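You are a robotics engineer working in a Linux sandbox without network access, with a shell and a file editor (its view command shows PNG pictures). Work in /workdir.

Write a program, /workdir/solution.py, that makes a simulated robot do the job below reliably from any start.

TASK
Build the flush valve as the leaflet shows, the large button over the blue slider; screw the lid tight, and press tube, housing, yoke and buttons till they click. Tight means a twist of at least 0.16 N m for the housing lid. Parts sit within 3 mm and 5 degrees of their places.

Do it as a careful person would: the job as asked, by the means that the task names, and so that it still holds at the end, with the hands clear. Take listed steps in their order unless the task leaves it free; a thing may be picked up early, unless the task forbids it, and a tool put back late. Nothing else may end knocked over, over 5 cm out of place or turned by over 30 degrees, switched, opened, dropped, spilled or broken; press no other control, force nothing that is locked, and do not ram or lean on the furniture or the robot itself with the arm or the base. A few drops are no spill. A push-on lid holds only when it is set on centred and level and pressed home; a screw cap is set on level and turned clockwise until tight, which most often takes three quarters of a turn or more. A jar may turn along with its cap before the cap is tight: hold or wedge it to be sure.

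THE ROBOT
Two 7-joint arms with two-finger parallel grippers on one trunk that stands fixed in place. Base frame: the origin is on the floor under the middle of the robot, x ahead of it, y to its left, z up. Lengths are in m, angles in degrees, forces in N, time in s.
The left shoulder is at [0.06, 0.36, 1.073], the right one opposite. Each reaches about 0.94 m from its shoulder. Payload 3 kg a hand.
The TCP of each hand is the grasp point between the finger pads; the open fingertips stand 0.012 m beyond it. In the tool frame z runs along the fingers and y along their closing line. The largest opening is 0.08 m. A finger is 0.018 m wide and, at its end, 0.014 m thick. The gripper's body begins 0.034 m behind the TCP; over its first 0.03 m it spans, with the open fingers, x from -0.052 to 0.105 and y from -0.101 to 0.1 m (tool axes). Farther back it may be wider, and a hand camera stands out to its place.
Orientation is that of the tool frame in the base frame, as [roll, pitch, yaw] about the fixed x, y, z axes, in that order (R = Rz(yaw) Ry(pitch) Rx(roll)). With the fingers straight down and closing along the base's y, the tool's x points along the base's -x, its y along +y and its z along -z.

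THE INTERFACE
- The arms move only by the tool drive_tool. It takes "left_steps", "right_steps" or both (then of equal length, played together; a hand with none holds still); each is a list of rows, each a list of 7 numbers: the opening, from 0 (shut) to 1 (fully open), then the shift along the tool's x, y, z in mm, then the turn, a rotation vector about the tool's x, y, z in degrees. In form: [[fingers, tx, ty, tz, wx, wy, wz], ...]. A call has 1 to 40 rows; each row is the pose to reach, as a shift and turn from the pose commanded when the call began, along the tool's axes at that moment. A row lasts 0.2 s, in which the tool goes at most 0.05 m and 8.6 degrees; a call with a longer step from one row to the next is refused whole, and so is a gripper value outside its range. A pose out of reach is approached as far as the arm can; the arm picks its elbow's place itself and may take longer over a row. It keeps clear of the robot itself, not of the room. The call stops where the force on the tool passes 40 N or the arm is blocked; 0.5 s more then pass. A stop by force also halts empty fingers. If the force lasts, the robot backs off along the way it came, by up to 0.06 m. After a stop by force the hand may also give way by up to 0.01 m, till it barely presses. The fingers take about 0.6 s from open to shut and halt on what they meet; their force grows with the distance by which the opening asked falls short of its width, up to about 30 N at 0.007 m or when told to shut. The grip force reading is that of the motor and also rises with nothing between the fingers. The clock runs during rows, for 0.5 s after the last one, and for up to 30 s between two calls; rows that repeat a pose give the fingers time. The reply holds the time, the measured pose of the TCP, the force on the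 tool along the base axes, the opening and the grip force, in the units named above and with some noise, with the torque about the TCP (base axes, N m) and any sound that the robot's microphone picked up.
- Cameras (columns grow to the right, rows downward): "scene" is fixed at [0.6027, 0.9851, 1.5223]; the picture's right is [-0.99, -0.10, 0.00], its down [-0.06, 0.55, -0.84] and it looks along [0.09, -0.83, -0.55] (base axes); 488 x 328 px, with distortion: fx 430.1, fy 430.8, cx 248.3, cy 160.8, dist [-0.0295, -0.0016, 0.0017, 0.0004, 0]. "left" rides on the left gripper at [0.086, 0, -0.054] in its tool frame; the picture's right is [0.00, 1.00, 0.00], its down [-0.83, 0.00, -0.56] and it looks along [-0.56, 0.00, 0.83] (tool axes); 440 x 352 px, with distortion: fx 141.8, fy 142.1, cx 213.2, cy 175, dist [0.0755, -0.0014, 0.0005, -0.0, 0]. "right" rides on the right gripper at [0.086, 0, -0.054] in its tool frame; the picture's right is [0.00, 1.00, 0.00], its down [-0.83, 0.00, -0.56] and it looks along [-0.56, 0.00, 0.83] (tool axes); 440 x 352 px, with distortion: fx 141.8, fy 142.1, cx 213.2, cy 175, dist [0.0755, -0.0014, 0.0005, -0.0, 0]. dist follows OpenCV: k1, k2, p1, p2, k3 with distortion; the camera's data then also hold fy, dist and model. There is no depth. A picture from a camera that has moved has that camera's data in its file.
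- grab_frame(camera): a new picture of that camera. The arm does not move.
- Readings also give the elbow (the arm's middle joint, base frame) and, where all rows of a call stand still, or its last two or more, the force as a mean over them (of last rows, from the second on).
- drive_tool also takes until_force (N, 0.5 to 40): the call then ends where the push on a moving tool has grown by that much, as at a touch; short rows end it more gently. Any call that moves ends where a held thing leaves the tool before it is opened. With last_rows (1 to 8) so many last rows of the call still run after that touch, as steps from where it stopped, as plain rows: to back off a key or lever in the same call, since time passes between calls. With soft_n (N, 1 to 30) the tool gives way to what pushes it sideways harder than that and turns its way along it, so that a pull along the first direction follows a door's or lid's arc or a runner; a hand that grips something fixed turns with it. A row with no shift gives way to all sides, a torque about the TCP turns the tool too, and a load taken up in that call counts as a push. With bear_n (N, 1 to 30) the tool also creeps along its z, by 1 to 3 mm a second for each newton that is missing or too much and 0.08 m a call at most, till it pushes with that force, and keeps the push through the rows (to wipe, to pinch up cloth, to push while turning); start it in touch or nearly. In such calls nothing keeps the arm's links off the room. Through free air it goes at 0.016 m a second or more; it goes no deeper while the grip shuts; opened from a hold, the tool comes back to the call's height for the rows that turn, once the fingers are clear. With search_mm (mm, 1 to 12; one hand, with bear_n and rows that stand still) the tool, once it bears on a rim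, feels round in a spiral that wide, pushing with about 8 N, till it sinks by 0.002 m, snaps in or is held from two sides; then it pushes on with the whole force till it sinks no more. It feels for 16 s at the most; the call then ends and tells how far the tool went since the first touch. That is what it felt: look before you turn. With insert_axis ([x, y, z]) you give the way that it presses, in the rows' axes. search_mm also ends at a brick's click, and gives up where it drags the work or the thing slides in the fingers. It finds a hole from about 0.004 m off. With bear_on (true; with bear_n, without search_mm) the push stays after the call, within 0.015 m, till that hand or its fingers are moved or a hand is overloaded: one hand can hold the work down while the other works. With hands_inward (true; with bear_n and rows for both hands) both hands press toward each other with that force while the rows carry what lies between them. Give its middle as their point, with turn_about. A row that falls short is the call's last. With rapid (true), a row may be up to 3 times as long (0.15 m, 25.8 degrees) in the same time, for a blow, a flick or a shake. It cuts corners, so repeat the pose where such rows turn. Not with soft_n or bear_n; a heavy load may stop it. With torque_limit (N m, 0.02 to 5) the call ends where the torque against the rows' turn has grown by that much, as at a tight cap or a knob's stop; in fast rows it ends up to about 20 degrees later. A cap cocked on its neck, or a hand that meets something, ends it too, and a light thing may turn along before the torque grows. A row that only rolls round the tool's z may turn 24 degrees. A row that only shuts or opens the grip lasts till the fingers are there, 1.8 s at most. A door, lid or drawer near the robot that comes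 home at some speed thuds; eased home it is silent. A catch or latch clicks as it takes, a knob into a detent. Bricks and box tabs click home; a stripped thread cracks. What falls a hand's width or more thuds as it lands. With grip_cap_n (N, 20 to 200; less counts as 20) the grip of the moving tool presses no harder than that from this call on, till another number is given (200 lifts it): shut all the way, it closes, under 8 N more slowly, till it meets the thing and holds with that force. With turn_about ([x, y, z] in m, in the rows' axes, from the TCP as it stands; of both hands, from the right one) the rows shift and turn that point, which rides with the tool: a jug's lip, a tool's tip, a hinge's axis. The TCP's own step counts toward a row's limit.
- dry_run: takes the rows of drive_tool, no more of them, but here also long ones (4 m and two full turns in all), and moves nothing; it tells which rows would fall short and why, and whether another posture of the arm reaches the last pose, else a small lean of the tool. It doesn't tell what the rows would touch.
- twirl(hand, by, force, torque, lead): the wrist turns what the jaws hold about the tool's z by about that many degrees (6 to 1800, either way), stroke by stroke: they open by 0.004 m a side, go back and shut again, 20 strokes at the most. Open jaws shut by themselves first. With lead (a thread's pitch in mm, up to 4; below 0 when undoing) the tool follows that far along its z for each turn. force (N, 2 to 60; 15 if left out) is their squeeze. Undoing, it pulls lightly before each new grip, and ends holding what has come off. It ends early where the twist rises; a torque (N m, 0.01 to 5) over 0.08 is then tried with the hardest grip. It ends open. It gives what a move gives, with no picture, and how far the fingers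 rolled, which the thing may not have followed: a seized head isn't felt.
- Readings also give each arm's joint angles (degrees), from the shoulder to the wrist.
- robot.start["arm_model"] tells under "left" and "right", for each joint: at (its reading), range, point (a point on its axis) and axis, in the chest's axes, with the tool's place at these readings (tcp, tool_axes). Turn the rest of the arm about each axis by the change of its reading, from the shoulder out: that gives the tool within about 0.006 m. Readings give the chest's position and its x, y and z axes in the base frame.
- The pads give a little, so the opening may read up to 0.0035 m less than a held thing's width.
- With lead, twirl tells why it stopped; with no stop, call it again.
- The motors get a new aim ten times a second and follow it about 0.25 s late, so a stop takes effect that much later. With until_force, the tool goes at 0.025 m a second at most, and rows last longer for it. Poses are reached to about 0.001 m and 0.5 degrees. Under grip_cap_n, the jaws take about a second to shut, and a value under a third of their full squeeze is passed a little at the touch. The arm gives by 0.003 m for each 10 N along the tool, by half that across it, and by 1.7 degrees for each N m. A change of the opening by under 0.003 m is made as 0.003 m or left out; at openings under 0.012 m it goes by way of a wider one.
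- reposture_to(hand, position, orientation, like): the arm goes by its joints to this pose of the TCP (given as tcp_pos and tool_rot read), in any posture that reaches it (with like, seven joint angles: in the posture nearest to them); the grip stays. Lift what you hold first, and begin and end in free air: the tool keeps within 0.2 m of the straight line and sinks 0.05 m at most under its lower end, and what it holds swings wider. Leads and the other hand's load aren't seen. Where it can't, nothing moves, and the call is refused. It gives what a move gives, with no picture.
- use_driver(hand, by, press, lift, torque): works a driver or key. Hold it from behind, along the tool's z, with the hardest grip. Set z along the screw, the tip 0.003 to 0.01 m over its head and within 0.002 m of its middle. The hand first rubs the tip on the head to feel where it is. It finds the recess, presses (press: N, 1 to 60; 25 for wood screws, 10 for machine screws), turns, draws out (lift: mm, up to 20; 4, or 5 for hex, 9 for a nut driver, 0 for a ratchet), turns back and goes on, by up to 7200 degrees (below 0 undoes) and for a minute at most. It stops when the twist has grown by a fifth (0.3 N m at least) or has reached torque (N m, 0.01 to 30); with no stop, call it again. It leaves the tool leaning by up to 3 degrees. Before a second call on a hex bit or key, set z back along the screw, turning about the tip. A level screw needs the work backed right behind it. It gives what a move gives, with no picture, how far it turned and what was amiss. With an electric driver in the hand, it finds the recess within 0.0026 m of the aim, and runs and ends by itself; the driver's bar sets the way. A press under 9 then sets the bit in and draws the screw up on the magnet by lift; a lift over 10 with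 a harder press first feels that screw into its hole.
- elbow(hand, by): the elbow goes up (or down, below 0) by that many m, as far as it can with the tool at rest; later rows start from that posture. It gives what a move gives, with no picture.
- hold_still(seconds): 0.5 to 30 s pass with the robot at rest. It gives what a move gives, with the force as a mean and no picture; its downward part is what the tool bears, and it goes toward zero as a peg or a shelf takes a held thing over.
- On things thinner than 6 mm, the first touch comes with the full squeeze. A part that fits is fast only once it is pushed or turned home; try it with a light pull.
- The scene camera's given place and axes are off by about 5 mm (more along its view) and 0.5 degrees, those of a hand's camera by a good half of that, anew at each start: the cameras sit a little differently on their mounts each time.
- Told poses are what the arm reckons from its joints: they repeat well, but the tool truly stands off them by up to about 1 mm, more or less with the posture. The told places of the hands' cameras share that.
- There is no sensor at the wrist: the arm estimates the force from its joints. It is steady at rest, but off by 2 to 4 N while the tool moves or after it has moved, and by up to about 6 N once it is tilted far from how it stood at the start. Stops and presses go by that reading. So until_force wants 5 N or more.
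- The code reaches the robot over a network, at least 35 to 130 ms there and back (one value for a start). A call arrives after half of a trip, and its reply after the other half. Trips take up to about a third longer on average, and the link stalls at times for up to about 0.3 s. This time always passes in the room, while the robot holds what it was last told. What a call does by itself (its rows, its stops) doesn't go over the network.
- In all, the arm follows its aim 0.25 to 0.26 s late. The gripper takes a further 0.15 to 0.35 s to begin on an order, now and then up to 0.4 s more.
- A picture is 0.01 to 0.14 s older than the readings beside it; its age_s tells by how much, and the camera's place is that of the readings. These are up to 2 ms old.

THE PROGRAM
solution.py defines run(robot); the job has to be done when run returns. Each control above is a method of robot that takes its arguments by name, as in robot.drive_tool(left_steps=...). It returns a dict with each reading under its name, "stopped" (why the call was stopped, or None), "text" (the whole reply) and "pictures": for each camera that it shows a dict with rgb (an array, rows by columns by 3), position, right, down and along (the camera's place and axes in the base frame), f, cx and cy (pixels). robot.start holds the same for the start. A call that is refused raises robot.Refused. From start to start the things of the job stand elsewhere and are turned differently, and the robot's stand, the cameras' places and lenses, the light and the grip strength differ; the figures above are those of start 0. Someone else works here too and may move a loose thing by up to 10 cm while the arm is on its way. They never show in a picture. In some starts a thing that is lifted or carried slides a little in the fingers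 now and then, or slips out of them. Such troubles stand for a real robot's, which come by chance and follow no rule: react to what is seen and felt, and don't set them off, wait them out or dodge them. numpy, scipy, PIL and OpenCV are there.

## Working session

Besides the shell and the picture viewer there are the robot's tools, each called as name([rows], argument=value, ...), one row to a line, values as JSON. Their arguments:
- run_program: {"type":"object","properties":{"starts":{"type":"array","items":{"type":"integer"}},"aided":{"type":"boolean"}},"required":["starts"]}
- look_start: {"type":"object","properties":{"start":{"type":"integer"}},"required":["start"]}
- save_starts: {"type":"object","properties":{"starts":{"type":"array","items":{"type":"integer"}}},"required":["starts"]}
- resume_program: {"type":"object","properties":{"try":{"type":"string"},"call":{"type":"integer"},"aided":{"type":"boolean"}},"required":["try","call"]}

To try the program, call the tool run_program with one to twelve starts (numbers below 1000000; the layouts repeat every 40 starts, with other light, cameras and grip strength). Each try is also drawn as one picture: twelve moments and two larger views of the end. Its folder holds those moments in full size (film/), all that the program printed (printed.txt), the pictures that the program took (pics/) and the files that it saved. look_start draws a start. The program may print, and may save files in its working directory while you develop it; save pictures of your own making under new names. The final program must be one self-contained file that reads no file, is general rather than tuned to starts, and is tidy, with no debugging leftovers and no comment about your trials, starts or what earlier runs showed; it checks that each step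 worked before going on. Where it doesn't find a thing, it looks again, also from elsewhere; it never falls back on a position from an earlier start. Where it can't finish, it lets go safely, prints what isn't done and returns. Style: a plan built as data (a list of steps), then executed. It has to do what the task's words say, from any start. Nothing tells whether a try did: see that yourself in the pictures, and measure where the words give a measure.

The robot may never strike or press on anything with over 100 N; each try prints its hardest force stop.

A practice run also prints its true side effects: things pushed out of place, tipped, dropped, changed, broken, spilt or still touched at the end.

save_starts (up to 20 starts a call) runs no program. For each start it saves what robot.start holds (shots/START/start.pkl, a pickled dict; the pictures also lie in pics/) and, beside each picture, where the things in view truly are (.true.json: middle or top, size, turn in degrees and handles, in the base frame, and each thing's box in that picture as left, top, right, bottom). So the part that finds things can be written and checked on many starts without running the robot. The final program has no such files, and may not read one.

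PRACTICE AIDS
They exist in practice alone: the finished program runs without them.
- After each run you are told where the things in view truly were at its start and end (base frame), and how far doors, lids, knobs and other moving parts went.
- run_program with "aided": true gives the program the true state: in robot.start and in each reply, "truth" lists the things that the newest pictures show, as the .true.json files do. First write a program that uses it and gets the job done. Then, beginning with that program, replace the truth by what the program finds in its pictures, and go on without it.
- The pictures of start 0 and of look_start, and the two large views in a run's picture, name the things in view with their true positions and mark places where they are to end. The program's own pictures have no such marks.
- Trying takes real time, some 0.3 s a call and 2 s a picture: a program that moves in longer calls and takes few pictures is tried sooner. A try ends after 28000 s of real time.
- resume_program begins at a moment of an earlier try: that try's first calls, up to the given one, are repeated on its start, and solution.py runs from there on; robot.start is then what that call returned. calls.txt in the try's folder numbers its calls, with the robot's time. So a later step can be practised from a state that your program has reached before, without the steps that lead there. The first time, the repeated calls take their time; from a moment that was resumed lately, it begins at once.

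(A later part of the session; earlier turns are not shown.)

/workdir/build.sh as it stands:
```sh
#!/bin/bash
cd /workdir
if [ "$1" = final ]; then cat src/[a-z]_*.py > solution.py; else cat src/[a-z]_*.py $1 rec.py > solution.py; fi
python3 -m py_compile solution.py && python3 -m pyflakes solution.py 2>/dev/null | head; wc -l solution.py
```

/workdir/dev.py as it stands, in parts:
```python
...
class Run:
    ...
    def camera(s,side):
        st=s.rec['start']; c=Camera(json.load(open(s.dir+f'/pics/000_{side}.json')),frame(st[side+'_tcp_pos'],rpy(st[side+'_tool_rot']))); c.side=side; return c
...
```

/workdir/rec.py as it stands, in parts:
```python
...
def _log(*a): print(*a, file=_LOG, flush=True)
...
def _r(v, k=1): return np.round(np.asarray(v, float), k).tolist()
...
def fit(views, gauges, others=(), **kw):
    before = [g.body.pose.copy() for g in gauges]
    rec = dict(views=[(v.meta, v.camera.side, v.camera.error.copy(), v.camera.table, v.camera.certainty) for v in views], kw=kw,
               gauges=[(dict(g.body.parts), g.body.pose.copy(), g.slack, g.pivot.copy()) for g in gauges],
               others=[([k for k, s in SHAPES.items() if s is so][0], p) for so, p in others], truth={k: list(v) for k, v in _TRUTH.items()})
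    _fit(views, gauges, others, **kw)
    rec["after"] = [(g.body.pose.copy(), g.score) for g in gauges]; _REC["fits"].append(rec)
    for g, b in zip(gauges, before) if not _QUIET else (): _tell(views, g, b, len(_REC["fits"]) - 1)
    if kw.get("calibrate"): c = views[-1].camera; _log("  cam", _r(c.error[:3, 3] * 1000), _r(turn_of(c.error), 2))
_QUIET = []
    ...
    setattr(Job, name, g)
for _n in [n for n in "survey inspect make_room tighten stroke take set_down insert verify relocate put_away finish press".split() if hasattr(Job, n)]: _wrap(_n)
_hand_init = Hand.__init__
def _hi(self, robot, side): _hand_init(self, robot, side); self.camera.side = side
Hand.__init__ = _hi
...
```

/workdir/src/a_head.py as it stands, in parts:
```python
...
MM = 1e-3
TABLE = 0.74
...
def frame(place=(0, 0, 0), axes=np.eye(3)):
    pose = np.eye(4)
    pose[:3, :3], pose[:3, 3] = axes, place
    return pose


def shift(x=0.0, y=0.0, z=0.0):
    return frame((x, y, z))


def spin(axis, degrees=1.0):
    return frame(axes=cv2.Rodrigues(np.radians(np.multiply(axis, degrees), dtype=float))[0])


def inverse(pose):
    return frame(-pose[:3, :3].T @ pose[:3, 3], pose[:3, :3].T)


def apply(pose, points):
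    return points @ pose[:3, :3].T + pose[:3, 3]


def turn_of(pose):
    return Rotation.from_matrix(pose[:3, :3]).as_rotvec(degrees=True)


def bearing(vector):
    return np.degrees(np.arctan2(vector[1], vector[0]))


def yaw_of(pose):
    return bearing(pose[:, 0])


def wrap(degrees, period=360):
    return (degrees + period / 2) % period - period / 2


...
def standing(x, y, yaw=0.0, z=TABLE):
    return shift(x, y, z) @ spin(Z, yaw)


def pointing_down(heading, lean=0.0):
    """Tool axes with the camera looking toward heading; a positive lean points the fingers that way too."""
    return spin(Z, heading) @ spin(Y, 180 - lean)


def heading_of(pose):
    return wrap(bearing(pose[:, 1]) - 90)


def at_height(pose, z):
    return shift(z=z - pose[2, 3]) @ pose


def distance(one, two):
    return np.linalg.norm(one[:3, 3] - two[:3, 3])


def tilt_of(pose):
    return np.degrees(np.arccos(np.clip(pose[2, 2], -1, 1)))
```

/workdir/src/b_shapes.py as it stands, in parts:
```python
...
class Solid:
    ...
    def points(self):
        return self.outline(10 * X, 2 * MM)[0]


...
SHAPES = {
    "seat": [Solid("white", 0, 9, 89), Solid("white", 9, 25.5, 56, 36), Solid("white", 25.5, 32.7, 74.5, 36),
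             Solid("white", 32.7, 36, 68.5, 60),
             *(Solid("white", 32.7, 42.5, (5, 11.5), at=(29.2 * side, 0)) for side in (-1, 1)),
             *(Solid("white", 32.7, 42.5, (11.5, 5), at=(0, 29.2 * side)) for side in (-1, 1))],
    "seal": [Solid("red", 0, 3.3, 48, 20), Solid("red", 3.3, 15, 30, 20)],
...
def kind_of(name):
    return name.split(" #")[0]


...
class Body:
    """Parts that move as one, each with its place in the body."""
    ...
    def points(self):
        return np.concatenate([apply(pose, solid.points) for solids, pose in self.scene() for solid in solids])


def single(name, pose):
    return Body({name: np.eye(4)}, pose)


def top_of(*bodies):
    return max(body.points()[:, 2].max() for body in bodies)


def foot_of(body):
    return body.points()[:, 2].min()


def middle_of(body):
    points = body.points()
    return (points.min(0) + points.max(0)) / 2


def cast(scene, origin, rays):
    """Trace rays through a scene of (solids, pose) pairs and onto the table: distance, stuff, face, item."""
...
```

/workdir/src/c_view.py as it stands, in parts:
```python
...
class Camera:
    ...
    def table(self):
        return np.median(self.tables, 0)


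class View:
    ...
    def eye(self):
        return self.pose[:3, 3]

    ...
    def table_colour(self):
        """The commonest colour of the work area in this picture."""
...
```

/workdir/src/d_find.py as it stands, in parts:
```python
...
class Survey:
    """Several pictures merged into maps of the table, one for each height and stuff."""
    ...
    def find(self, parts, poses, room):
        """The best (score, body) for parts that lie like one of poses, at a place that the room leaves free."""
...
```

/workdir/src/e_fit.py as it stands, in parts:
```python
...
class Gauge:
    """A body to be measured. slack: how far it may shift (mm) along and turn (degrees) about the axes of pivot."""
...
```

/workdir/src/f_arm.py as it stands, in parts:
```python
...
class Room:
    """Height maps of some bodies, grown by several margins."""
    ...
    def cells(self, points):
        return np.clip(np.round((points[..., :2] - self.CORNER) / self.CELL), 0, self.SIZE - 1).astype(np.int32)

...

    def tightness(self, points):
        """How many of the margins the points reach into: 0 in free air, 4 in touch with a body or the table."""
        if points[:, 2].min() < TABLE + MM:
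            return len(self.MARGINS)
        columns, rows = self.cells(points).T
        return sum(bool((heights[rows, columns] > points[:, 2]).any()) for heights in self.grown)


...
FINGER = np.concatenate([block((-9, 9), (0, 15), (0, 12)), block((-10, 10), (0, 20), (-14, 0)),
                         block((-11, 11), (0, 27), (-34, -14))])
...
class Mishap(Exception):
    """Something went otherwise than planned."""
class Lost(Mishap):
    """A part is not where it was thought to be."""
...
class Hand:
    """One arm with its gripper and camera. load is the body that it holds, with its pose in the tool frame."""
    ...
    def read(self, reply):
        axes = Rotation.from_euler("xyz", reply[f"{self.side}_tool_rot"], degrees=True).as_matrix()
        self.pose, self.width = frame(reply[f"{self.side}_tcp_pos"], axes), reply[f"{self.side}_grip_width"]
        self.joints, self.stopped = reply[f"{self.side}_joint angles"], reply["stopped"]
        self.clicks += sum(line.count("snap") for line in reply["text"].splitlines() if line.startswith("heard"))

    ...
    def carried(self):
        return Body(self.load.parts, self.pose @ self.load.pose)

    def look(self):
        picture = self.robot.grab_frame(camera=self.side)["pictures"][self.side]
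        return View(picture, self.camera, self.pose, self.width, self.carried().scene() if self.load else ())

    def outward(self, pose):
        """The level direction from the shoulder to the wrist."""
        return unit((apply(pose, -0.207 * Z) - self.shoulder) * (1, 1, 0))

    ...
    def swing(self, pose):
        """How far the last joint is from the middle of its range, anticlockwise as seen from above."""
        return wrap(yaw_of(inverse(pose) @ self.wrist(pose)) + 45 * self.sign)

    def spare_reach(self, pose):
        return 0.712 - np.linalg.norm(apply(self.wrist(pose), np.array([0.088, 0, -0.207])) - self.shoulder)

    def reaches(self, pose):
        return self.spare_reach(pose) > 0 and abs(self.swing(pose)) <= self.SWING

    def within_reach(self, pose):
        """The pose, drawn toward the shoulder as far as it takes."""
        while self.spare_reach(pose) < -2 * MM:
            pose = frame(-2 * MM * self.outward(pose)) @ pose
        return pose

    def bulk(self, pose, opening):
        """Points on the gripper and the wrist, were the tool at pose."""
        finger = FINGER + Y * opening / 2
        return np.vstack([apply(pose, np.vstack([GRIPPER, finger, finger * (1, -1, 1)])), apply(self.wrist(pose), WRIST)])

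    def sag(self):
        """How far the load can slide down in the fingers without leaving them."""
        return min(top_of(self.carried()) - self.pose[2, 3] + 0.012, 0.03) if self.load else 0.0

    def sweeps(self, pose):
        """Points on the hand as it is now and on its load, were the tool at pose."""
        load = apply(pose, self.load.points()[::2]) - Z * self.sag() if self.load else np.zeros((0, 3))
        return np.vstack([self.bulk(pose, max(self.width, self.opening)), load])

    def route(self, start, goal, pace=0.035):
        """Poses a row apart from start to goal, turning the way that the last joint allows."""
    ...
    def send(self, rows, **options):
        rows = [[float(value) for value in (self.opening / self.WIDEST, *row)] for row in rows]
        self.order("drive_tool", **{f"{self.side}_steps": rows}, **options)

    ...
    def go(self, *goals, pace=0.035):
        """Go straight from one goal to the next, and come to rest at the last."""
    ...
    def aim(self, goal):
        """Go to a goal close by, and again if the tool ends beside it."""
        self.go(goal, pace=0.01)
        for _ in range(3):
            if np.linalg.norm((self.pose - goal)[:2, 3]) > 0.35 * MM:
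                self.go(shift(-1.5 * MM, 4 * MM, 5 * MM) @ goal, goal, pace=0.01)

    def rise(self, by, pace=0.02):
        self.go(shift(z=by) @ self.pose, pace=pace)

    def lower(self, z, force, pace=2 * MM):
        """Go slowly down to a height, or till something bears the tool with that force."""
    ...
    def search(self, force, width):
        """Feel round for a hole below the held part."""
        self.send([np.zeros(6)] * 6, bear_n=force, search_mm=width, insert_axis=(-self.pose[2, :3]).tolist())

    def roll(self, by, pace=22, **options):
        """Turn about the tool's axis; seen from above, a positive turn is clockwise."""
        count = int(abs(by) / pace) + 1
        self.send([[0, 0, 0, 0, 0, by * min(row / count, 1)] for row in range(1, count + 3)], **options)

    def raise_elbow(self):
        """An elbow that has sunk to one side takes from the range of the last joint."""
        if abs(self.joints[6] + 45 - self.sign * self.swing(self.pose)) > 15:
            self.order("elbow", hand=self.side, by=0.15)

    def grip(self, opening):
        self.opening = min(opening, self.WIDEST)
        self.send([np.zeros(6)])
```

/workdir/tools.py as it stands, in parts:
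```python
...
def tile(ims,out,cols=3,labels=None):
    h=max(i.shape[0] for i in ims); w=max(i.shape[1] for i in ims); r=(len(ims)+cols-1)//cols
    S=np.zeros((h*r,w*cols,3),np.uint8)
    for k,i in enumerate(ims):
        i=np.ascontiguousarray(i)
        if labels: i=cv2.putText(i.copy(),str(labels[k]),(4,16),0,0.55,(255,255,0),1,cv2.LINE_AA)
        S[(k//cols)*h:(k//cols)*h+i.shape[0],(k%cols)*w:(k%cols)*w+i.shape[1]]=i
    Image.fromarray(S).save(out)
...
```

View /workdir/start0/pics/000_scene.png

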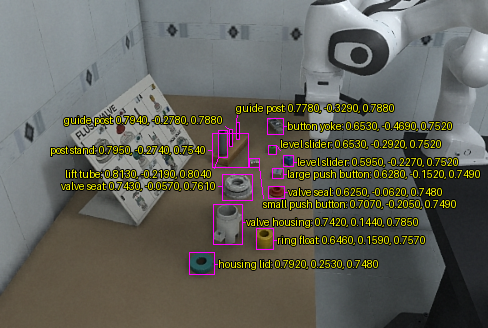

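```bash
cd /workdir && cat > src/g_plan.py <<'EOF'


# ---------------------------------------------------------------- what is where, and how to move it

@dataclass(frozen=True)
class Handling:
    """How a part is taken. Heights are in mm, turns in degrees."""
    height: float           # of the TCP over the part's foot
    every: int = 90         # the jaws fit after each such turn about the part's axis
    alike: int = 180        # the part is the same after such a turn
    lies: tuple = ()        # how else it can lie on the table: tipped that far, after such a turn about its axis
    rights: float = 0       # set down with this tilt, it settles upright
    soft: bool = False      # it is squeezed only a little


@dataclass(frozen=True)
class Fitting:
    """Where a part goes. Lengths are in mm."""
    part: str
    on: str                 # the part that it is placed by
    place: tuple            # x and z of its foot from the foot of that one
    mouth: float            # this far over its place it enters
    press: float = 0        # the force (N) that makes it click
    tips: float = 0         # the opening at which the fingertips fit on its top
    drop: float = 0         # this far over its place it is let go, to slide home on its guide

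    @property
    def pose(self):
        return shift(self.place[0] * MM, 0, self.place[1] * MM)


@dataclass
class Move:
    """A way for a hand to bring a part to a target; hold is the part's pose in the tool frame."""
    cost: float
    hand: Hand
    hold: np.ndarray
    target: np.ndarray


ROUND = 15
SIDE, END, BACK = (90, 0), (90, 90), (180, 0)
HANDLING = {
    "seal": Handling(18.5, ROUND, ROUND, (BACK, (127, 0)), rights=60, soft=True),
    "tube": Handling(79, ROUND, ROUND, ((93, 0), BACK)),
    "float": Handling(30, ROUND, ROUND, (SIDE,), rights=20),
    "housing": Handling(72, ROUND, 180, (SIDE, (90, -20), (90, 20), BACK)),
    "lid": Handling(15, ROUND, ROUND, (SIDE, BACK), rights=60),
    "post": Handling(70, 90, 90, (SIDE,)),
    "blue slider": Handling(24, 90, 180, (SIDE, END), rights=20),
    "green slider": Handling(24, 90, 180, (SIDE, END), rights=20),
    "yoke": Handling(17, 90, 360, ((63, 0), (63, 180), BACK), rights=60),
    "large button": Handling(22.5, 90, 180, (SIDE, END, BACK), rights=25),
    "small button": Handling(22.5, 90, 180, (SIDE, END, BACK), rights=25),
}
LEANS = (0, -8, 8, -16, 16, -24, 24, -32, 32, -45, 45)
TIGHTNESS_COSTS = (0, 0.5, 2, 8, np.inf)
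DETOUR = 3
PLAY = 7 * MM
# Points in the plane midway between the fingers: those that the fingers sweep, and among them those on the pads.
WINDOW = np.stack(np.meshgrid(np.arange(-12, 13, 3), [0], np.arange(-30, 16, 3)), -1).reshape(-1, 3) * MM
PADS = (np.abs(WINDOW[:, 0]) < 7 * MM) & (np.abs(WINDOW[:, 2]) < 10 * MM)


def handling_of(name):
    return HANDLING[kind_of(name)]


def is_round(name):
    return kind_of(name) in HANDLING and handling_of(name).alike == ROUND


def is_upright(pose):
    return tilt_of(pose) < 20


def grounded(name, pose, x=0.0, y=0.0):
    """The pose of a part that is turned like pose and touches the table, with its middle over x, y."""
    part = single(name, pose)
    middle = middle_of(part)
    return shift(x - middle[0], y - middle[1], TABLE - foot_of(part)) @ pose


def resting_poses(name):
    return [grounded(name, spin(X, tip) @ spin(Z, turn)) for tip, turn in ((0, 0), *handling_of(name).lies)]


def widths_in(name, hold):
    """How wide a part in the hand is at each point of WINDOW."""
    scene = single(name, hold).scene()
    gaps = [cast(scene, WINDOW - 0.1 * way, np.tile(way, (len(WINDOW), 1)))[0] for way in (-Y, Y)]
    return np.maximum(2 * (0.1 - np.minimum(*gaps)), 0)


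def width_in(name, hold):
    return widths_in(name, hold)[PADS].max()


def looseness(name, hold):
    """The less of a part lies on the pads the higher; infinite where the part meets the hand elsewhere first."""
    widths = widths_in(name, hold)
    width = widths[PADS].max()
    if not width or widths.max() > width + MM or foot_of(single(name, hold)) < -30 * MM:
        return np.inf
    return 12 / np.sum(widths[PADS] > width - 1.5 * MM)


def holds(name, pose):
    """The ways to take a part with level jaws, as (cost, hold), the cheapest first."""
    handling, part, found = handling_of(name), single(name, pose), []
    middle = middle_of(part)
    middle[2] = max(middle[2], top_of(part) - 22 * MM)
    offsets = [0] if is_upright(pose) or handling.every == ROUND and pose[2, 2] < -0.9 else range(-42, 43, 6)
    for turn, offset, lean in itertools.product(range(0, 360, handling.every), offsets, LEANS):
        jaws = pose @ spin(Z, turn)
        if abs(jaws[2, 1]) < 0.13:
            place = apply(pose, Z * handling.height * MM) if is_upright(pose) else middle
            tool = frame(place + offset * MM * np.cross(jaws[:3, 1], Z)) @ pointing_down(heading_of(jaws), lean)
            hold = inverse(shift(z=max(0, TABLE + 2 * MM - apply(tool, FINGER)[:, 2].min())) @ tool) @ pose
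            cost = (abs(lean) / 16) ** 1.5 + (0 if is_upright(pose) else abs(offset) / 30 + looseness(name, hold))
            if cost < np.inf:
                found.append((cost, hold))
    return sorted(found, key=lambda each: each[0])


def cheapest(moves):
    return min((move for move in moves if move and move.cost < np.inf), key=lambda move: move.cost, default=None)


class Planner:
    """Weighs the ways in which a hand can move a part through a room. Targets are (extra cost, pose) pairs."""

    def __init__(self, hand, name, room):
        self.hand, self.name, self.room, self.known = hand, name, room, {}

    def crowding(self, tool, opening):
        key = tuple(np.round(np.append(tool, opening), 3))
        if key not in self.known:
            able = opening < Hand.WIDEST + PLAY and self.hand.reaches(tool)
            self.known[key] = TIGHTNESS_COSTS[self.room.tightness(self.hand.bulk(tool, opening))] if able else np.inf
        return self.known[key]

    def taking(self, pose, hold):
        return self.crowding(pose @ inverse(hold), width_in(self.name, hold) + 2 * PLAY)

    def placing(self, tool, hold, targets, cost=0.0):
        """The cheapest move with the part in hand."""
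        opening, moves = width_in(self.name, hold) + PLAY, []
        for extra, target in targets:
            goal = target @ inverse(hold)
            turn = abs(self.hand.swing(goal) - self.hand.swing(tool))
            moves.append(Move(cost + extra + self.crowding(goal, opening) / 8 + turn / 360, self.hand, hold, target))
        return cheapest(moves)

    def moving(self, pose, targets):
        """The cheapest move of the part from pose."""
        best = None
        for cost, hold in holds(self.name, pose):
            limit = best.cost if best else np.inf
            if cost < limit and cost + self.taking(pose, hold) < limit:
                best = cheapest([best, self.placing(pose @ inverse(hold), hold, targets, cost + self.taking(pose, hold))])
        return best

    def tippings(self, pose):
        """Ways to tip a fallen part upright, or first onto its side, as (cost, hold, pose before, pose after).

        The poses lie over the origin, for a hand with heading 0."""
        name, rights, ahead = self.name, handling_of(self.name).rights, shift(0.6, self.hand.shoulder[1]) @ spin(Z, 90)
        for cost, hold in holds(name, pose):
            before = grounded(name, spin(Z, -heading_of(pose @ inverse(hold))) @ pose)
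            for tilt in {0, -rights / 2, rights / 2, -rights, rights, -90, 90}:
                lean = wrap(180 + np.degrees(np.arctan2(hold[0, 2], hold[2, 2])) - tilt)
                if -90 <= lean <= 50 and abs(tilt) < tilt_of(pose) - 30:
                    after = grounded(name, pointing_down(0, lean) @ hold)
                    lowest = self.hand.bulk(ahead @ after @ inverse(hold), 0)[:, 2].min()
                    after = shift(z=max(TABLE + 3 * MM - lowest, 0)) @ after
                    rest = grounded(name, after if abs(tilt) == 90 else np.eye(4))
                    fall = (middle_of(single(name, after)) - middle_of(single(name, rest)))[2] / MM
                    extra = (abs(lean) / 32) ** 1.5 + fall / (0.5 + 0.1 * rights) + 20 * (abs(tilt) == 90)
                    yield cost + extra, hold, before, after

    def tipping(self, pose, spots):
        """The cheapest move that tips a fallen part at one of the spots, and where the part has to lie for it."""
        best, start = None, None
        for cost, hold, before, after in sorted(self.tippings(pose), key=lambda each: each[0])[:12]:
            opening = width_in(self.name, hold) + 2 * PLAY
            for extra, spot in spots:
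                if best and cost + extra > best.cost:
                    break
                place = standing(*spot[:2], bearing(spot - self.hand.shoulder) + 90, 0)
                total = cost + extra + sum(self.crowding(place @ each @ inverse(hold), opening) for each in (before, after))
                if total < (best.cost if best else np.inf):
                    best, start = Move(total, self.hand, hold, place @ after), place @ before
        return best, start


class Bench:
    """The bodies on the table."""

    def __init__(self):
        self.bodies = []

    def body_of(self, name):
        return next(body for body in self.bodies if name in body.parts)

    @property
    def valve(self):
        return self.body_of("seat")

    def pose_of(self, name):
        return self.body_of(name).place(name)

    def without(self, *names):
        return [Body({name: place for name, place in body.parts.items() if name not in names}, body.pose)
                for body in self.bodies]

    def detach(self, name):
        body = self.body_of(name)
        part = single(name, body.pose @ body.parts.pop(name))
        self.bodies = [each for each in self.bodies if each.parts]
        return part

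    def attach(self, name, pose):
        self.detach(name)
        self.valve.parts[name] = inverse(self.valve.pose) @ pose

    def measure(self, views, gauges, **options):
        names = [name for gauge in gauges for name in gauge.body.parts]
        fit(views, gauges, [item for body in self.without("leaflet", *names) for item in body.scene()], **options)

    def best_fit(self, views, gauges, **options):
        """Measure one body from several guesses; the gauge that ends best."""
        for gauge in gauges:
            self.measure(views, [gauge], **options)
        return max(gauges, key=lambda gauge: gauge.score, default=None)

    def targets(self, step):
        """Where a part may be let go on the valve."""
        alike, place = handling_of(step.part).alike, self.pose_of(step.on) @ step.pose @ shift(z=step.drop * MM)
        return [(float(turn == alike == 180), place @ spin(Z, turn)) for turn in range(0, 360, alike)]

    def place_for(self, step):
        """Of the places that a part may have on the valve, the one that is turned most like the part."""
        alike, place = handling_of(step.part).alike, self.pose_of(step.on) @ step.pose
        return place @ spin(Z, alike * round(yaw_of(inverse(place) @ self.pose_of(step.part)) / alike))

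    def in_place(self, step):
        off = inverse(self.place_for(step)) @ self.pose_of(step.part)
        return np.linalg.norm(off[:3, 3]) < 2.7 * MM and tilt_of(off) < 4 and (is_round(step.part) or abs(yaw_of(off)) < 8)

    def spots(self, part, hands, also=()):
        """Places on the table with room all round for a part and in reach of the hands, as (cost, place), the best first."""
        room, middle = Room([*self.without(*part.parts), *also]), middle_of(part)
        radius = np.linalg.norm((part.points() - middle)[:, :2], axis=1).max()
        grid = np.stack(np.meshgrid(np.arange(0.53 + radius, 1, 0.015), np.arange(-0.5, 0.5, 0.015), [TABLE]), -1).reshape(-1, 3)
        low, tall = room.clearance(grid, TABLE), room.clearance(grid, TABLE + 0.05)
        cost = (np.maximum(radius + 0.04 - low, 0) / 0.01 + np.maximum(0.12 - tall, 0) / 0.03
                + np.linalg.norm((grid - middle)[:, :2], axis=1) / 0.3 + 100 * (low < radius + 0.01))
        for hand in hands:
            cost += 100 * (np.linalg.norm((grid - hand.shoulder)[:, :2], axis=1) > 0.78)
        return [(cost[index], grid[index]) for index in np.argsort(cost)[:max(np.sum(cost < 100), 1)]]

    def free_targets(self, part, hands, also=()):
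        """Targets for a part, lying as it does, on the best free spot."""
        (name,), (cost, spot) = part.parts, self.spots(part, hands, also)[0]
        rest = grounded(name, np.eye(4) if is_upright(part.pose) else part.pose)
        return [(DETOUR + cost, standing(*spot[:2], yaw, 0) @ rest) for yaw in range(0, 360, ROUND)]

    def planner(self, hand, name):
        return Planner(hand, name, Room(self.without(name)))

    def move(self, hand, name, targets):
        return self.planner(hand, name).moving(self.pose_of(name), targets)
EOF
python3 - <<'EOF'
import re
p='/workdir/src/f_arm.py'; s=open(p).read()
s=s.replace('''    def tightness(self, points):''','''    def clearance(self, points, z):
        """How far, on the level, the points are from anything that reaches above z."""
        columns, rows = self.cells(points).T
        return ndimage.distance_transform_edt(self.grown[0] <= z)[rows, columns] * self.CELL

    def tightness(self, points):''')
s=s.replace('''        return self.spare_reach(pose) > 0 and abs(self.swing(pose)) <= self.SWING''','''        return self.spare_reach(pose) > 0 and abs(self.swing(pose)) <= self.SWING and self.outward(pose) @ pose[:3, 2] < 0.72''')
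open(p,'w').write(s)
EOF
cat > src/h_job.py <<'EOF'


# ---------------------------------------------------------------- the job

STAND = {"stand": np.eye(4), "tube": shift(-58 * MM, 0, 16 * MM),
         "post #1": shift(4 * MM, 0, 8 * MM), "post #2": shift(58 * MM, 0, 8 * MM)}
# What stands on the table, large things first, with the turns to try; 0 is square to the robot.
LAYOUT = [({"leaflet foot": np.eye(4)}, range(-35, 36, 5)), (STAND, range(-180, 180, 6))] + [
    ({name: np.eye(4)}, turns) for name, turns in (
        ("seat", range(-45, 45, 10)), ("housing", range(-90, 90, 10)), ("yoke", range(-90, 90, 8)),
        ("lid", [0]), ("float", [0]), ("seal", [0]),
        ("blue slider", range(-90, 90, 15)), ("green slider", range(-90, 90, 15)),
        ("large button", range(-90, 90, 15)), ("small button", range(-90, 90, 15)))]
LOOKOUTS = {"left": [(0.70, 0.15)], "right": [(0.70, -0.10), (0.72, -0.33)]}
FEELERS = [np.zeros(3)] + [apply(spin(Z, turn), 1.3 * MM * X) for turn in (0, 180, 60, 240, 120, 300)]
SEEN = 0.35
PITCH = 3 * MM
PUSH = 23


def is_turnless(body):
    return all(map(is_round, body.parts)) and abs(body.pose[2, 2]) > 0.9


def on_table(body, turn=0):
    """A gauge for a body that rests on the table, from a guess that is turned by so much."""
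    pivot = frame(body.pose[:3, 3] if is_upright(body.pose) else middle_of(body))
    if turn:
        body = Body(body.parts, pivot @ spin(Z, turn) @ inverse(pivot) @ body.pose)
    return Gauge(body, (10, 10, 0, 0, 0, 0 if is_turnless(body) else 10), pivot)


class Job:
    def __init__(self, robot):
        self.left, self.right, self.bench = Hand(robot, "left"), Hand(robot, "right"), Bench()
        self.hands, self.clicked, self.taken_from = (self.left, self.right), set(), {}

    # ---- getting about

    def travel(self, hand, goal):
        """Rise, go across clear of everything, and come down to goal."""
        room, start = Room(self.bench.bodies), hand.pose
        for z in itertools.count(max(start[2, 3], goal[2, 3]), 0.01):
            up, over = at_height(start, z), at_height(goal, z)
            if z > 1.05 or not any(room.tightness(hand.sweeps(pose)) for pose in [up, *hand.route(up, over, 0.02)]):
                break
        hand.go(hand.within_reach(up), hand.within_reach(over), goal)

    def park(self, hand):
        goal = shift(0.63, 0.6 * hand.sign, 1.0) @ pointing_down(0)
        if distance(hand.pose, goal) > 0.01:
            self.travel(hand, goal)

    def use(self, hand):
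        self.park(self.left if hand is self.right else self.right)
        hand.raise_elbow()
        return hand

    def circle(self, hand, x, y, lowest, count=3):
        """Pictures from all round, with the tool upright at this place or as near as it gets."""
        room = Room(self.bench.bodies)
        for z in itertools.count(lowest, 0.01):
            tool = hand.within_reach(shift(x, y, z) @ pointing_down(0))
            if z > 1.05 or not any(room.tightness(hand.sweeps(tool @ spin(Z, turn))) for turn in range(0, 360, 15)):
                break
        turn = np.copysign(360 / count, hand.swing(hand.pose))
        self.travel(self.use(hand), tool @ spin(Z, hand.swing(tool) - turn * (count - 1) / 2))
        views = [hand.look()]
        for _ in range(count - 1):
            hand.roll(turn)
            views.append(hand.look())
        return views

    # ---- looking

    def sweep(self):
        views = [view for hand in self.hands for x, y in LOOKOUTS[hand.side] for view in self.circle(hand, x, y, 0.95, 4)]
        for view in views:
            view.camera.tables.append(view.table_colour())
        return views

    def refresh(self, name, views, turns=(0,), **options):
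        """Measure anew where the body stands that this part belongs to, trying these turns from how it stood."""
        body = self.bench.body_of(name)
        guesses = [on_table(Body(body.parts, body.pose), turn) for turn in turns]
        if len(guesses) > 1:
            guesses = [self.bench.best_fit(views, guesses, reaches=(5, 3, 2, 1.5))]
        gauge = self.bench.best_fit(views, guesses, **options)
        if gauge.score < SEEN:
            raise Lost(name)
        body.pose = gauge.body.pose

    def inspect(self, turns=range(-40, 41, 10)):
        """Measure the valve from close by and all round."""
        valve = self.bench.valve
        views = self.circle(self.right, *valve.pose[:2, 3], top_of(valve) + 0.03)
        self.refresh("seat", views, turns, calibrate=True)

    def guesses(self, body, maps):
        """Where the maps show a body, for each way in which it can rest; for a part also where it may have stuck."""
        name, room = next(iter(body.parts)), Room(self.bench.without(*body.parts))
        loose, bare = kind_of(name) in HANDLING, name == "seat" and "housing" not in body.parts
        for rest in resting_poses(name) if loose else [standing(0, 0, yaw_of(body.pose))]:
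            turnless = bare or is_turnless(Body(body.parts, rest))
            turns = [0] if turnless else range(0, 360, 12) if loose else range(-42, 43, 6)
            score, found = maps.find(body.parts, [spin(Z, turn) @ rest for turn in turns], room)
            if score > 0.15:
                yield from (on_table(Body(found.parts, found.pose), turn) for turn in ([0, 180] if loose and not turnless else [0]))
        poses = [self.taken_from[name]] if name in self.taken_from else []
        for step in FITTINGS:
            if step.part == name and step.on in self.bench.valve.parts:
                poses += [shift(z=height * MM) @ self.bench.place_for(step) for height in np.arange(0, step.mouth + 4, 4)]
        yield from (Gauge(single(name, pose), (2, 2, 2, 3, 3, 0 if is_round(name) else 3)) for pose in poses)

    def seek(self, body, height=None, reach=None):
        """Look for a body from a height over its place and this far round it, or else all over the table."""
        if height:
            place = middle_of(body)[:2]
            far = place[1] > 0 and self.right.spare_reach(standing(*place) @ pointing_down(0)) < -0.05
            maps = Survey(self.circle(self.left if far else self.right, *place, height, 4), place - reach, place + reach)
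        else:
            maps = Survey(self.sweep())
        gauge = self.bench.best_fit(maps.views, list(self.guesses(body, maps)))
        if gauge and gauge.score > SEEN + 0.1:
            body.pose = gauge.body.pose
            return True
        return False

    def relocate(self, name):
        """Find a part again: round its last place or all over the table, and then from close by."""
        if name != "seat":
            self.unload()
        body = self.bench.body_of(name)
        for scope in ((0.96, 0.2), ()):
            if self.seek(body, *scope):
                self.unload()
                if body is self.bench.valve:
                    return self.inspect()
                if self.seek(body, top_of(body) + 0.04, 0.09):
                    return None
        raise Lost(name, "was not found")

    def check_load(self, hand, view, slides=(0,)):
        """Measure how the part sits in the fingers, were it to have slid down by one of these distances."""
        (name,), view.load = hand.load.parts, ()
        guesses = [Gauge(single(name, shift(z=-slide) @ hand.carried().pose), (0.7, 0.2, 1, 0.2, 1, 0), hand.pose)
                   for slide in slides]
        self.bench.best_fit([view], guesses, reaches=(3, 2, 1.5, 1.5))
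        slide, gauge = max(zip(slides, guesses), key=lambda each: each[1].score - 0.05 * bool(each[0]))
        if gauge.score > SEEN and (slide or not handling_of(name).soft):
            hand.load.pose = inverse(hand.pose) @ gauge.body.pose
        view.load = hand.carried().scene()

    # ---- handling

    def take(self, name, move):
        hand, planned, handling = self.use(move.hand), self.bench.pose_of(name), handling_of(name)
        width, tool = width_in(name, move.hold), planned @ inverse(move.hold)
        hand.opening = min(width + 2 * PLAY, hand.WIDEST)
        alone = len(self.bench.body_of(name).parts) == 1
        for clearance in (0.08, 0.025):
            self.travel(hand, hand.within_reach(at_height(tool, top_of(single(name, planned)) + clearance)))
            self.refresh(name, [hand.look()], range(0, handling.alike, 90) if alone else [0])
            change = inverse(planned) @ self.bench.pose_of(name)
            if np.linalg.norm(change[:3, 3]) > 8 * MM or np.linalg.norm(turn_of(change)) > 12:
                raise Mishap(f"the {name} has moved")
            tool = self.bench.pose_of(name) @ inverse(move.hold)
        hand.go(at_height(tool, hand.pose[2, 3]))
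        hand.lower(tool[2, 3], 8, pace=4 * MM)
        if hand.pose[2, 3] > tool[2, 3] + 2.5 * MM:
            hand.rise(0.04)
            raise Lost(name, "could not be reached")
        hand.grip(width - 5 * MM if handling.soft else 0)
        if not handling.soft and abs(hand.width - width) > 3.5 * MM:
            hand.grip(width + 2 * PLAY)
            hand.rise(0.04)
            raise Lost(name, "was not gripped as meant")
        off = inverse(hand.pose) @ tool
        hand.load = self.bench.detach(name)
        self.taken_from[name] = hand.load.pose
        hand.load.pose = shift(off[0, 3], 0, off[2, 3]) @ spin(Y, turn_of(off)[1]) @ move.hold
        self.check_load(hand, hand.look())
        hand.rise(0.03, pace=0.01)

    def release(self, hand):
        part, (name,) = hand.carried(), hand.load.parts
        opening = max(width_in(name, hand.load.pose), hand.width) + PLAY
        hand.load = None
        self.bench.bodies.append(part)
        hand.grip(opening)
        hand.rise(max(top_of(part) + 0.025 - hand.pose[2, 3], 0.02), pace=0.01)
        return part

    def settle(self, hand):
        """Let go of a part, and take it to rest on the table below."""
        part = self.release(hand)
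        (name,), (x, y, _) = part.parts, middle_of(part)
        rights = tilt_of(part.pose) < handling_of(name).rights + 20
        part.pose = grounded(name, spin(Z, yaw_of(part.pose)) if rights else part.pose, x, y)

    def set_down(self, hand, target):
        goal = target @ inverse(hand.load.pose)
        self.travel(hand, shift(z=hand.sag() + 0.01) @ goal)
        hand.lower(max(goal[2, 3] - 2 * MM, goal[2, 3] + TABLE + MM - hand.bulk(goal, hand.width)[:, 2].min()), 6)
        self.settle(hand)

    def unload(self):
        """Put what the hands hold on a free spot."""
        for hand in self.hands:
            if hand.load and hand.empty:
                self.settle(hand)
            elif hand.load:
                (name,), targets = hand.load.parts, self.bench.free_targets(hand.carried(), (hand, self.right))
                move = self.bench.planner(self.use(hand), name).placing(hand.pose, hand.load.pose, targets)
                unturned = min(targets, key=lambda each: np.linalg.norm(turn_of(inverse(each[1]) @ hand.carried().pose)))
                self.set_down(hand, move.target if move else unturned[1])

    def carry(self, name, move):
        self.take(name, move)
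        self.set_down(move.hand, move.target)

    def way_aside(self, name, also=()):
        """The cheapest move of a part to a spot where the right hand takes it easily."""
        part = single(name, self.bench.pose_of(name))
        return cheapest(self.bench.move(hand, name, self.bench.free_targets(part, (hand, self.right), also))
                        for hand in (self.right, self.left))

    def clear_round(self, name):
        """Set aside a loose part that stands close to this one."""
        middle = middle_of(single(name, self.bench.pose_of(name)))
        gaps = {other: np.linalg.norm(middle_of(body) - middle) for body in self.bench.bodies for other in body.parts
                if len(body.parts) == 1 and other != name and kind_of(other) in HANDLING}
        for other in sorted(gaps, key=gaps.get):
            move = gaps[other] < 0.12 and self.way_aside(other, [single(other, self.bench.pose_of(other))])
            if move:
                return self.carry(other, move)
        raise Lost(name, "cannot be taken where it is")

    def tip(self, name):
        """Tip a fallen part toward upright, at a spot that has room for the leaning hand."""
        part, planner = single(name, self.bench.pose_of(name)), self.bench.planner(self.right, name)
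        move, start = planner.tipping(part.pose, self.bench.spots(part, [self.right]))
        if not move:
            raise Lost(name, "cannot be stood up")
        if planner.taking(part.pose, move.hold) > 1:
            first = cheapest(self.bench.move(hand, name, [(0, start)]) for hand in (self.right, self.left))
            if not first:
                return self.clear_round(name)
            self.carry(name, first)
        self.carry(name, move)
        return self.relocate(name)

    def fetch(self, step):
        """Get a part into the right hand, by way of a free spot if that is better."""
        name = step.part
        for _ in range(6):
            if not is_upright(self.bench.pose_of(name)):
                self.tip(name)
                continue
            move = self.bench.move(self.right, name, self.bench.targets(step))
            best = move if move and move.cost < DETOUR else cheapest([move, self.way_aside(name)])
            if not best:
                self.clear_round(name)
            elif best is move:
                return self.take(name, move)
            else:
                self.carry(name, best)
        raise Mishap(f"there is no way to take the {name}")

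    def insert(self, step):
        """Put the part that the right hand holds in its place."""
        hand, bench = self.right, self.bench
        move = bench.planner(hand, step.part).placing(hand.pose, hand.load.pose, bench.targets(step))
        if not move:
            raise Mishap(f"the {step.part} has to be taken anew")

        def goal(height):
            return shift(z=(height - step.drop) * MM) @ move.target @ inverse(hand.load.pose)

        above = shift(z=hand.sag()) @ goal(step.mouth + 5)
        self.travel(hand, above)
        view, valve = hand.look(), on_table(Body(bench.valve.parts, bench.valve.pose))
        self.check_load(hand, view, np.arange(0, hand.sag(), 2 * MM))
        bench.measure([view], [valve])
        if valve.score < SEEN or distance(valve.body.pose, bench.valve.pose) > 3 * MM:
            raise Lost("seat")
        home, hover, hand.clicks = goal(step.drop)[2, 3], goal(step.mouth + 7), 0
        entered = home + min(step.mouth / 2, 7) * MM
        for offset in FEELERS:
            hand.aim(frame(offset) @ hover)
            hand.lower(home - (0 if step.drop else 3 * MM), 7)
            if hand.pose[2, 3] < entered:
                break
            hover = at_height(hover, hand.pose[2, 3] + 3 * MM)
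            hand.rise(3 * MM)
        else:
            hand.aim(hover)
            hand.search(8, 4)
            hand.lower(home, 7)
        for force in (step.press, step.press + 8):
            if step.press and hand.pose[2, 3] < entered and not hand.clicks:
                hand.lower(home - 0.025, force, pace=MM)
        if hand.clicks:
            self.clicked.add(step.part)
        elif hand.pose[2, 3] > (home + 3 * MM if step.press else entered):
            hand.go(at_height(hand.pose, above[2, 3]), pace=0.01)
            raise Lost("seat", f"did not take the {step.part}")
        self.release(hand)

    def verify(self, step):
        """See that the part sits in its place, and count it to the valve."""
        bench, name, valve = self.bench, step.part, self.bench.valve
        bench.attach(name, bench.place_for(step))
        views = self.circle(self.right, *valve.pose[:2, 3], top_of(valve) + 0.03)
        whole = on_table(Body(valve.parts, valve.pose))
        bench.measure(views, [whole], reaches=(5, 4, 3, 2))
        if max(whole.score, whole.support["seat"]) < SEEN:
            raise Lost("seat")
        valve.pose, place = whole.body.pose, valve.parts[name]
        gauge = Gauge(bench.detach(name), (2, 2, 2, 1, 1, 0 if is_round(name) else 3))
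        bench.bodies.append(gauge.body)
        bench.measure(views, [on_table(valve), gauge], calibrate=True, reaches=(3, 2, 1.5, 1.5))
        if name not in self.clicked and (gauge.score < SEEN or not bench.in_place(step)):
            raise Lost(name, "does not sit in its place")
        off = inverse(valve.pose @ place) @ gauge.body.pose
        bench.attach(name, valve.pose @ place @ standing(*off[:2, 3], yaw_of(off), 0))

    # ---- steps

    def survey(self):
        """Find everything on the table, and with that how the cameras sit on the hands."""
        views, bodies = self.sweep(), []
        maps = Survey(views)
        for parts, turns in LAYOUT:
            score, body = maps.find(dict(parts), [standing(0, 0, turn - 90) for turn in turns], Room(bodies))
            if score < 0.2:
                raise Mishap(f"the {next(iter(parts))} was not found")
            bodies.append(single("leaflet", body.pose) if "leaflet foot" in parts else body)
        self.bench.bodies = bodies
        self.bench.measure(views, [on_table(body) for body in bodies[1:]], calibrate=True)

    def make_room(self, steps):
        """Set aside the parts that the growing valve would bar the way to."""
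        future = copy.deepcopy(self.bench)
        for step in steps:
            near = np.linalg.norm((future.pose_of(step.part) - future.valve.pose)[:2, 3]) < 0.17
            if near and "housing" in future.valve.parts:
                move = future.move(self.right, step.part, future.targets(step))
                aside = (not move or move.cost > DETOUR) and self.way_aside(step.part, [future.valve])
                if aside:
                    self.carry(step.part, aside)
            future.attach(step.part, future.pose_of(step.on) @ step.pose)

    def install(self, step):
        if not self.bench.in_place(step):
            self.fetch(step)
            self.insert(step)
        self.verify(step)

    def press(self, step):
        """Press a part down with the fingertips, if it has not clicked yet."""
        hand, part = self.right, single(step.part, self.bench.pose_of(step.part))
        if step.part in self.clicked:
            return
        hand.opening, hand.clicks = step.tips * MM, 0
        tool = min((shift(*part.pose[:2, 3], top_of(part) + 0.03) @ pointing_down(yaw_of(part.pose) + turn)
                    for turn in (0, 180)), key=lambda pose: abs(hand.swing(pose)))
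        self.travel(self.use(hand), tool)
        hand.lower(top_of(part) - 0.015, 33, pace=MM)
        hand.rise(0.03)
        self.inspect([0])
        if not hand.clicks:
            print(f"No click was heard from the {step.part}.")

    def stroke(self, by, **options):
        """Take the lid anew and turn it clockwise under a push.

        Tells if the twist stopped that, and how far the valve turned along while the fingers stayed on the lid."""
        hand, valve = self.right, self.bench.valve
        width = 2 * SHAPES["lid"][0].outer[0]
        tool = frame(apply(valve.place("lid"), Z * 20 * MM)) @ pointing_down(0)
        tool = tool @ spin(Z, hand.swing(tool) - by / 2)
        hand.opening = width + 2 * PLAY
        self.travel(self.use(hand), shift(z=0.03) @ tool)
        hand.lower(tool[2, 3], 8, pace=4 * MM)
        hand.grip(0)
        if abs(hand.width - width) > 4 * MM or hand.pose[2, 3] > tool[2, 3] + 3 * MM:
            hand.grip(width + 2 * PLAY)
            hand.rise(0.04)
            raise Lost("seat")
        hand.send([np.zeros(6)] * 3, bear_n=PUSH, bear_on=True)
        hand.roll(by, bear_n=PUSH, **options)
        stopped, sunk = bool(hand.stopped), (by / 2 - hand.swing(hand.pose)) / 360 * PITCH
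        held = hand.pose[2, 3] > tool[2, 3] - sunk - 6 * MM
        hand.grip(width + 2 * PLAY)
        hand.rise(0.03)
        lowest = valve.parts["housing"] @ shift(z=SHAPES["housing"][0].z[1])
        valve.parts["lid"] = at_height(lowest, max(lowest[2, 3], valve.parts["lid"][2, 3] - sunk))
        before = yaw_of(valve.pose)
        self.inspect(range(0, -min(by + 10, 160), -14))
        return stopped, held * wrap(before - yaw_of(valve.pose))

    def tighten(self):
        """Pressed down with PUSH the valve holds on the table up to about 0.24 N m: once it turns along, the lid is tight."""
        for _ in range(9):
            snug, spun = self.stroke(250, pace=8, torque_limit=0.18)
            if (snug or spun > 20) and self.stroke(50, pace=4)[1] > 28:
                return
        raise Mishap("the lid did not get tight")

    def finish(self):
        for hand in self.hands:
            self.park(hand)

    def attempt(self, action, *details):
        """Carry out a step; after a mishap look for what is missing, empty the hands and begin the step again."""
        lost = []
        for _ in range(10):
            try:
                while lost:
                    self.relocate(lost[-1])
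                    lost.pop()
                self.unload()
                getattr(self, action)(*details)
                return True
            except Mishap as mishap:
                print(f"{action}: {mishap}")
                if isinstance(mishap, Lost) and mishap.part not in lost:
                    lost.append(mishap.part)
        return False


FITTINGS = [
    Fitting("seal", "seat", (0, 34), mouth=9),
    Fitting("tube", "seal", (0, 4), mouth=11, press=26),
    Fitting("float", "tube", (0, 18), mouth=78, drop=18),
    Fitting("housing", "seat", (0, 34), mouth=100, press=30, tips=36),
    Fitting("lid", "housing", (0, 87), mouth=13),
    Fitting("post #1", "housing", (-40.8, 30), mouth=14.5),
    Fitting("post #2", "housing", (40.8, 30), mouth=14.5),
    Fitting("blue slider", "housing", (-40.8, 44.5), mouth=65.5, drop=11),
    Fitting("green slider", "housing", (40.8, 44.5), mouth=65.5, drop=11),
    Fitting("yoke", "housing", (0, 102.5), mouth=7.5, press=25, tips=22),
    Fitting("large button", "yoke", (-12.3, 16.5), mouth=8.3, press=20),
    Fitting("small button", "yoke", (17.8, 16.5), mouth=8.3, press=20),
]
PLAN = [("survey",), ("make_room", FITTINGS), ("inspect",)]
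for fitting in FITTINGS:
    PLAN += [("install", fitting)] + [("press", fitting)] * bool(fitting.press) + [("tighten",)] * (fitting.part == "lid")


def run(robot):
    job = Job(robot)
    for index, step in enumerate(PLAN):
        if not job.attempt(*step):
            print("Not done:", ", ".join(" ".join([action, *(each.part for each in details if isinstance(each, Fitting))])
                                         for action, *details in PLAN[index:]))
            break
    job.attempt("finish")
EOF
python3 - <<'EOF'
p='/workdir/rec.py'; s=open(p).read()
s=s.replace('v.camera.error.copy()','v.camera.mount.copy()')
s=s.replace('''_log("  cam", _r(c.error[:3, 3] * 1000), _r(turn_of(c.error), 2))''','''e = inverse(c.mount0) @ c.mount; _log("  cam", _r(e[:3, 3] * 1000), _r(turn_of(e), 2))''')
s=s.replace('self.camera.side = side','self.camera.side = side; self.camera.mount0 = self.camera.mount.copy()')
s=s.replace('relocate put_away finish press','relocate seek tip clear_round settle finish press')
open(p,'w').write(s)
EOF
./build.sh; cat t8.py | head -40
```

```text
1567 solution.py
from dev import *
np.set_printoptions(linewidth=200,precision=2,suppress=True)
# replay: calibrate on the survey and the multi-view fits, then compare with the truth
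for run in ('022_start58','022_start55','022_start57','022_start54','022_start59','022_start60'):
    r=Run(run); cams={}; old=[];new=[]; held=[]
    for i,f in enumerate(r.fits):
        parts,P,slack,piv=f['gauges'][0]
        if f['kw'].get('calibrate'):
            vs=r.views(i,cams); gs=[]
            for b,(p,P,sl,piv) in zip(r.bodies(i),f['gauges']):
                g=Gauge(b); g.slack=sl; g.pivot=piv.copy(); gs.append(g)
            fit(vs,gs,r.others(i),calibrate=True)
            if len(vs)==3:
                t=np.array(r.truth(i,'seat')[0]['centre'][:2]); old.append(f['after'][0][0][:2,3]-t); new.append(gs[0].body.pose[:2,3]-t)
        elif len(f['views'])==1 and np.linalg.norm(piv-f['views'][0][0][1])<1e-6 and f['views'][0][0][0] not in [h[0] for h in held]:
            vs=r.views(i,cams); n=next(iter(parts)); g=Gauge(r.bodies(i)[0],(2,2,1,0.2,1,0),piv.copy()); fit(vs,[g],r.others(i),reaches=(3,2,1.5,1.5))
            held.append((vs[0].call,n[:5],round(float((inverse(piv)@g.body.pose@shift(z=handling_of(n).height*MM))[1,3]*1000),1),int(f['after'][0][1]*100),int(g.score*100)))
    print(run,'old',np.mean(old,0)*1000,'new',np.mean(new,0)*1000,'mount',cams['right'].mount[:3,3]*1000)
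    print('   ',[h[1:] for h in held])
```

```bash
cd /workdir && cat > t10.py <<'EOF'
from dev import *
import time
np.set_printoptions(linewidth=200,precision=3,suppress=True)
r=Run('022_start55')
class R: start=dict(r.rec['start'],pictures={s:json.load(open(r.dir+f'/pics/000_{s}.json')) for s in ('left','right')})
job=Job(R)
i=[k for k,f in enumerate(r.fits) if f['kw'].get('calibrate')][0]
job.bench.bodies=r.bodies(i,True)
for name in ['seal','tube','float','housing','lid','post #1','blue slider','yoke','large button','small button']:
    for k,rest in enumerate(resting_poses(name)[1:]):
        t=time.time()
        pose=standing(0.6,-0.35,20,0)@rest
        pl=job.bench.planner(job.right,name)
        mv,start=pl.tipping(pose,job.bench.spots(single(name,pose),[job.right]))
        if not mv: print(name,k,'NONE',len(holds(name,pose)),len(list(pl.tippings(pose)))); continue
        lean=lambda T:wrap(180-turn_of(frame(axes=(spin(Z,-heading_of(T))@T)[:3,:3]))[1])
        a,b=start@inverse(mv.hold),mv.target@inverse(mv.hold)
        print(f"{name:13}{handling_of(name).lies[k]} cost {mv.cost:.1f} loose {looseness(name,mv.hold):.1f} w{width_in(name,mv.hold)*1000:.1f} lean {lean(a):.0f}->{lean(b):.0f} tilt {tilt_of(mv.target):.0f} foot {(foot_of(single(name,mv.target))-TABLE)*1000:.0f} tcp z {(a[2,3]-TABLE)*1000:.0f},{(b[2,3]-TABLE)*1000:.0f} tcp in part {inverse(mv.hold)[:3,3]*1000} at {b[:2,3]} {time.time()-t:.1f}s")
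EOF
python3 t10.py
```

```text
seal 0 NONE 264 216
seal         (127, 0) cost 8.0 loose 2.4 w49.0 lean 8->-59 tilt 60 foot 2 tcp z 20,25 tcp in part [-0.491  0.8    2.711] at [ 0.554 -0.288] 0.4s
tube         (93, 0) cost 6.3 loose 0.8 w23.7 lean 16->-77 tilt 0 foot 0 tcp z 16,60 tcp in part [-0.1    2.388 60.319] at [ 0.579 -0.228] 0.5s
tube         (180, 0) cost 33.6 loose 3.0 w32.0 lean 45->-45 tilt 90 foot 2 tcp z 74,18 tcp in part [-0. -0. 22.] at [ 0.539 -0.19 ] 0.4s
float        (90, 0) cost 6.7 loose 0.6 w43.4 lean 8->-62 tilt 20 foot 0 tcp z 22,29 tcp in part [-0.   0.  22.5] at [ 0.558 -0.292] 0.4s
housing      (90, 0) cost 7.1 loose 0.7 w63.4 lean 8->-82 tilt 0 foot 0 tcp z 36,61 tcp in part [-2.78   6.9   60.988] at [ 0.581 -0.224] 0.6s
housing      (90, -20) cost 7.2 loose 0.7 w63.4 lean 16->-74 tilt 0 foot 0 tcp z 36,61 tcp in part [-4.967  5.516 60.923] at [ 0.675 -0.493] 0.6s
housing      (90, 20) cost 7.2 loose 0.7 w63.4 lean 16->-74 tilt 0 foot 0 tcp z 36,61 tcp in part [-0.26   7.419 60.923] at [ 0.675 -0.493] 0.6s
housing      (180, 0) cost 26.2 loose 0.4 w57.8 lean 16->-74 tilt 90 foot -0 tcp z 67,50 tcp in part [-0. -0. 22.] at [ 0.576 -0.208] 0.5s
lid          (90, 0) cost 5.5 loose 0.8 w58.5 lean 8->-52 tilt 30 foot 0 tcp z 36,25 tcp in part [0.009 7.25  7.4  ] at [ 0.559 -0.284] 0.4s
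lid 1 NONE 264 216
post #1      (90, 0) cost 8.0 loose 2.4 w7.7 lean 8->-82 tilt 0 foot -0 tcp z 15,64 tcp in part [-0.    11.286 63.9  ] at [ 0.568 -0.234] 0.3s
blue slider  (90, 0) cost 5.6 loose 0.4 w19.5 lean 16->-54 tilt 20 foot -0 tcp z 16,22 tcp in part [-0.     3.116 17.8  ] at [ 0.605 -0.244] 0.3s
blue slider  (90, 90) cost 5.3 loose 0.5 w25.8 lean 16->-54 tilt 20 foot 0 tcp z 16,22 tcp in part [ 6.266  0.    17.8  ] at [ 0.607 -0.241] 0.3s
yoke 0 NONE 142 255
yoke 1 NONE 142 255
yoke 2 NONE 342 260
large button (90, 0) cost 5.8 loose 0.5 w31.2 lean 16->-49 tilt 25 foot 0 tcp z 16,20 tcp in part [ 0.     1.916 14.85 ] at [ 0.548 -0.186] 0.4s
large button (90, 90) cost 6.1 loose 0.5 w28.2 lean 16->-49 tilt 25 foot 0 tcp z 16,20 tcp in part [ 0.416 -0.    14.85 ] at [ 0.547 -0.187] 0.4s
large button (180, 0) cost 27.3 loose 1.3 w28.2 lean 24->-66 tilt 90 foot -0 tcp z 17,34 tcp in part [18.    -0.     1.277] at [ 0.549 -0.193] 1.4s
small button (90, 0) cost 5.8 loose 0.5 w20.0 lean 16->-49 tilt 25 foot 0 tcp z 16,20 tcp in part [ 0.     1.916 14.85 ] at [ 0.559 -0.186] 0.4s
small button (90, 90) cost 5.5 loose 0.7 w28.2 lean 16->-49 tilt 25 foot 0 tcp z 16,20 tcp in part [ 6.016  0.    14.85 ] at [ 0.561 -0.182] 0.3s
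small button 2 NONE 288 186
```

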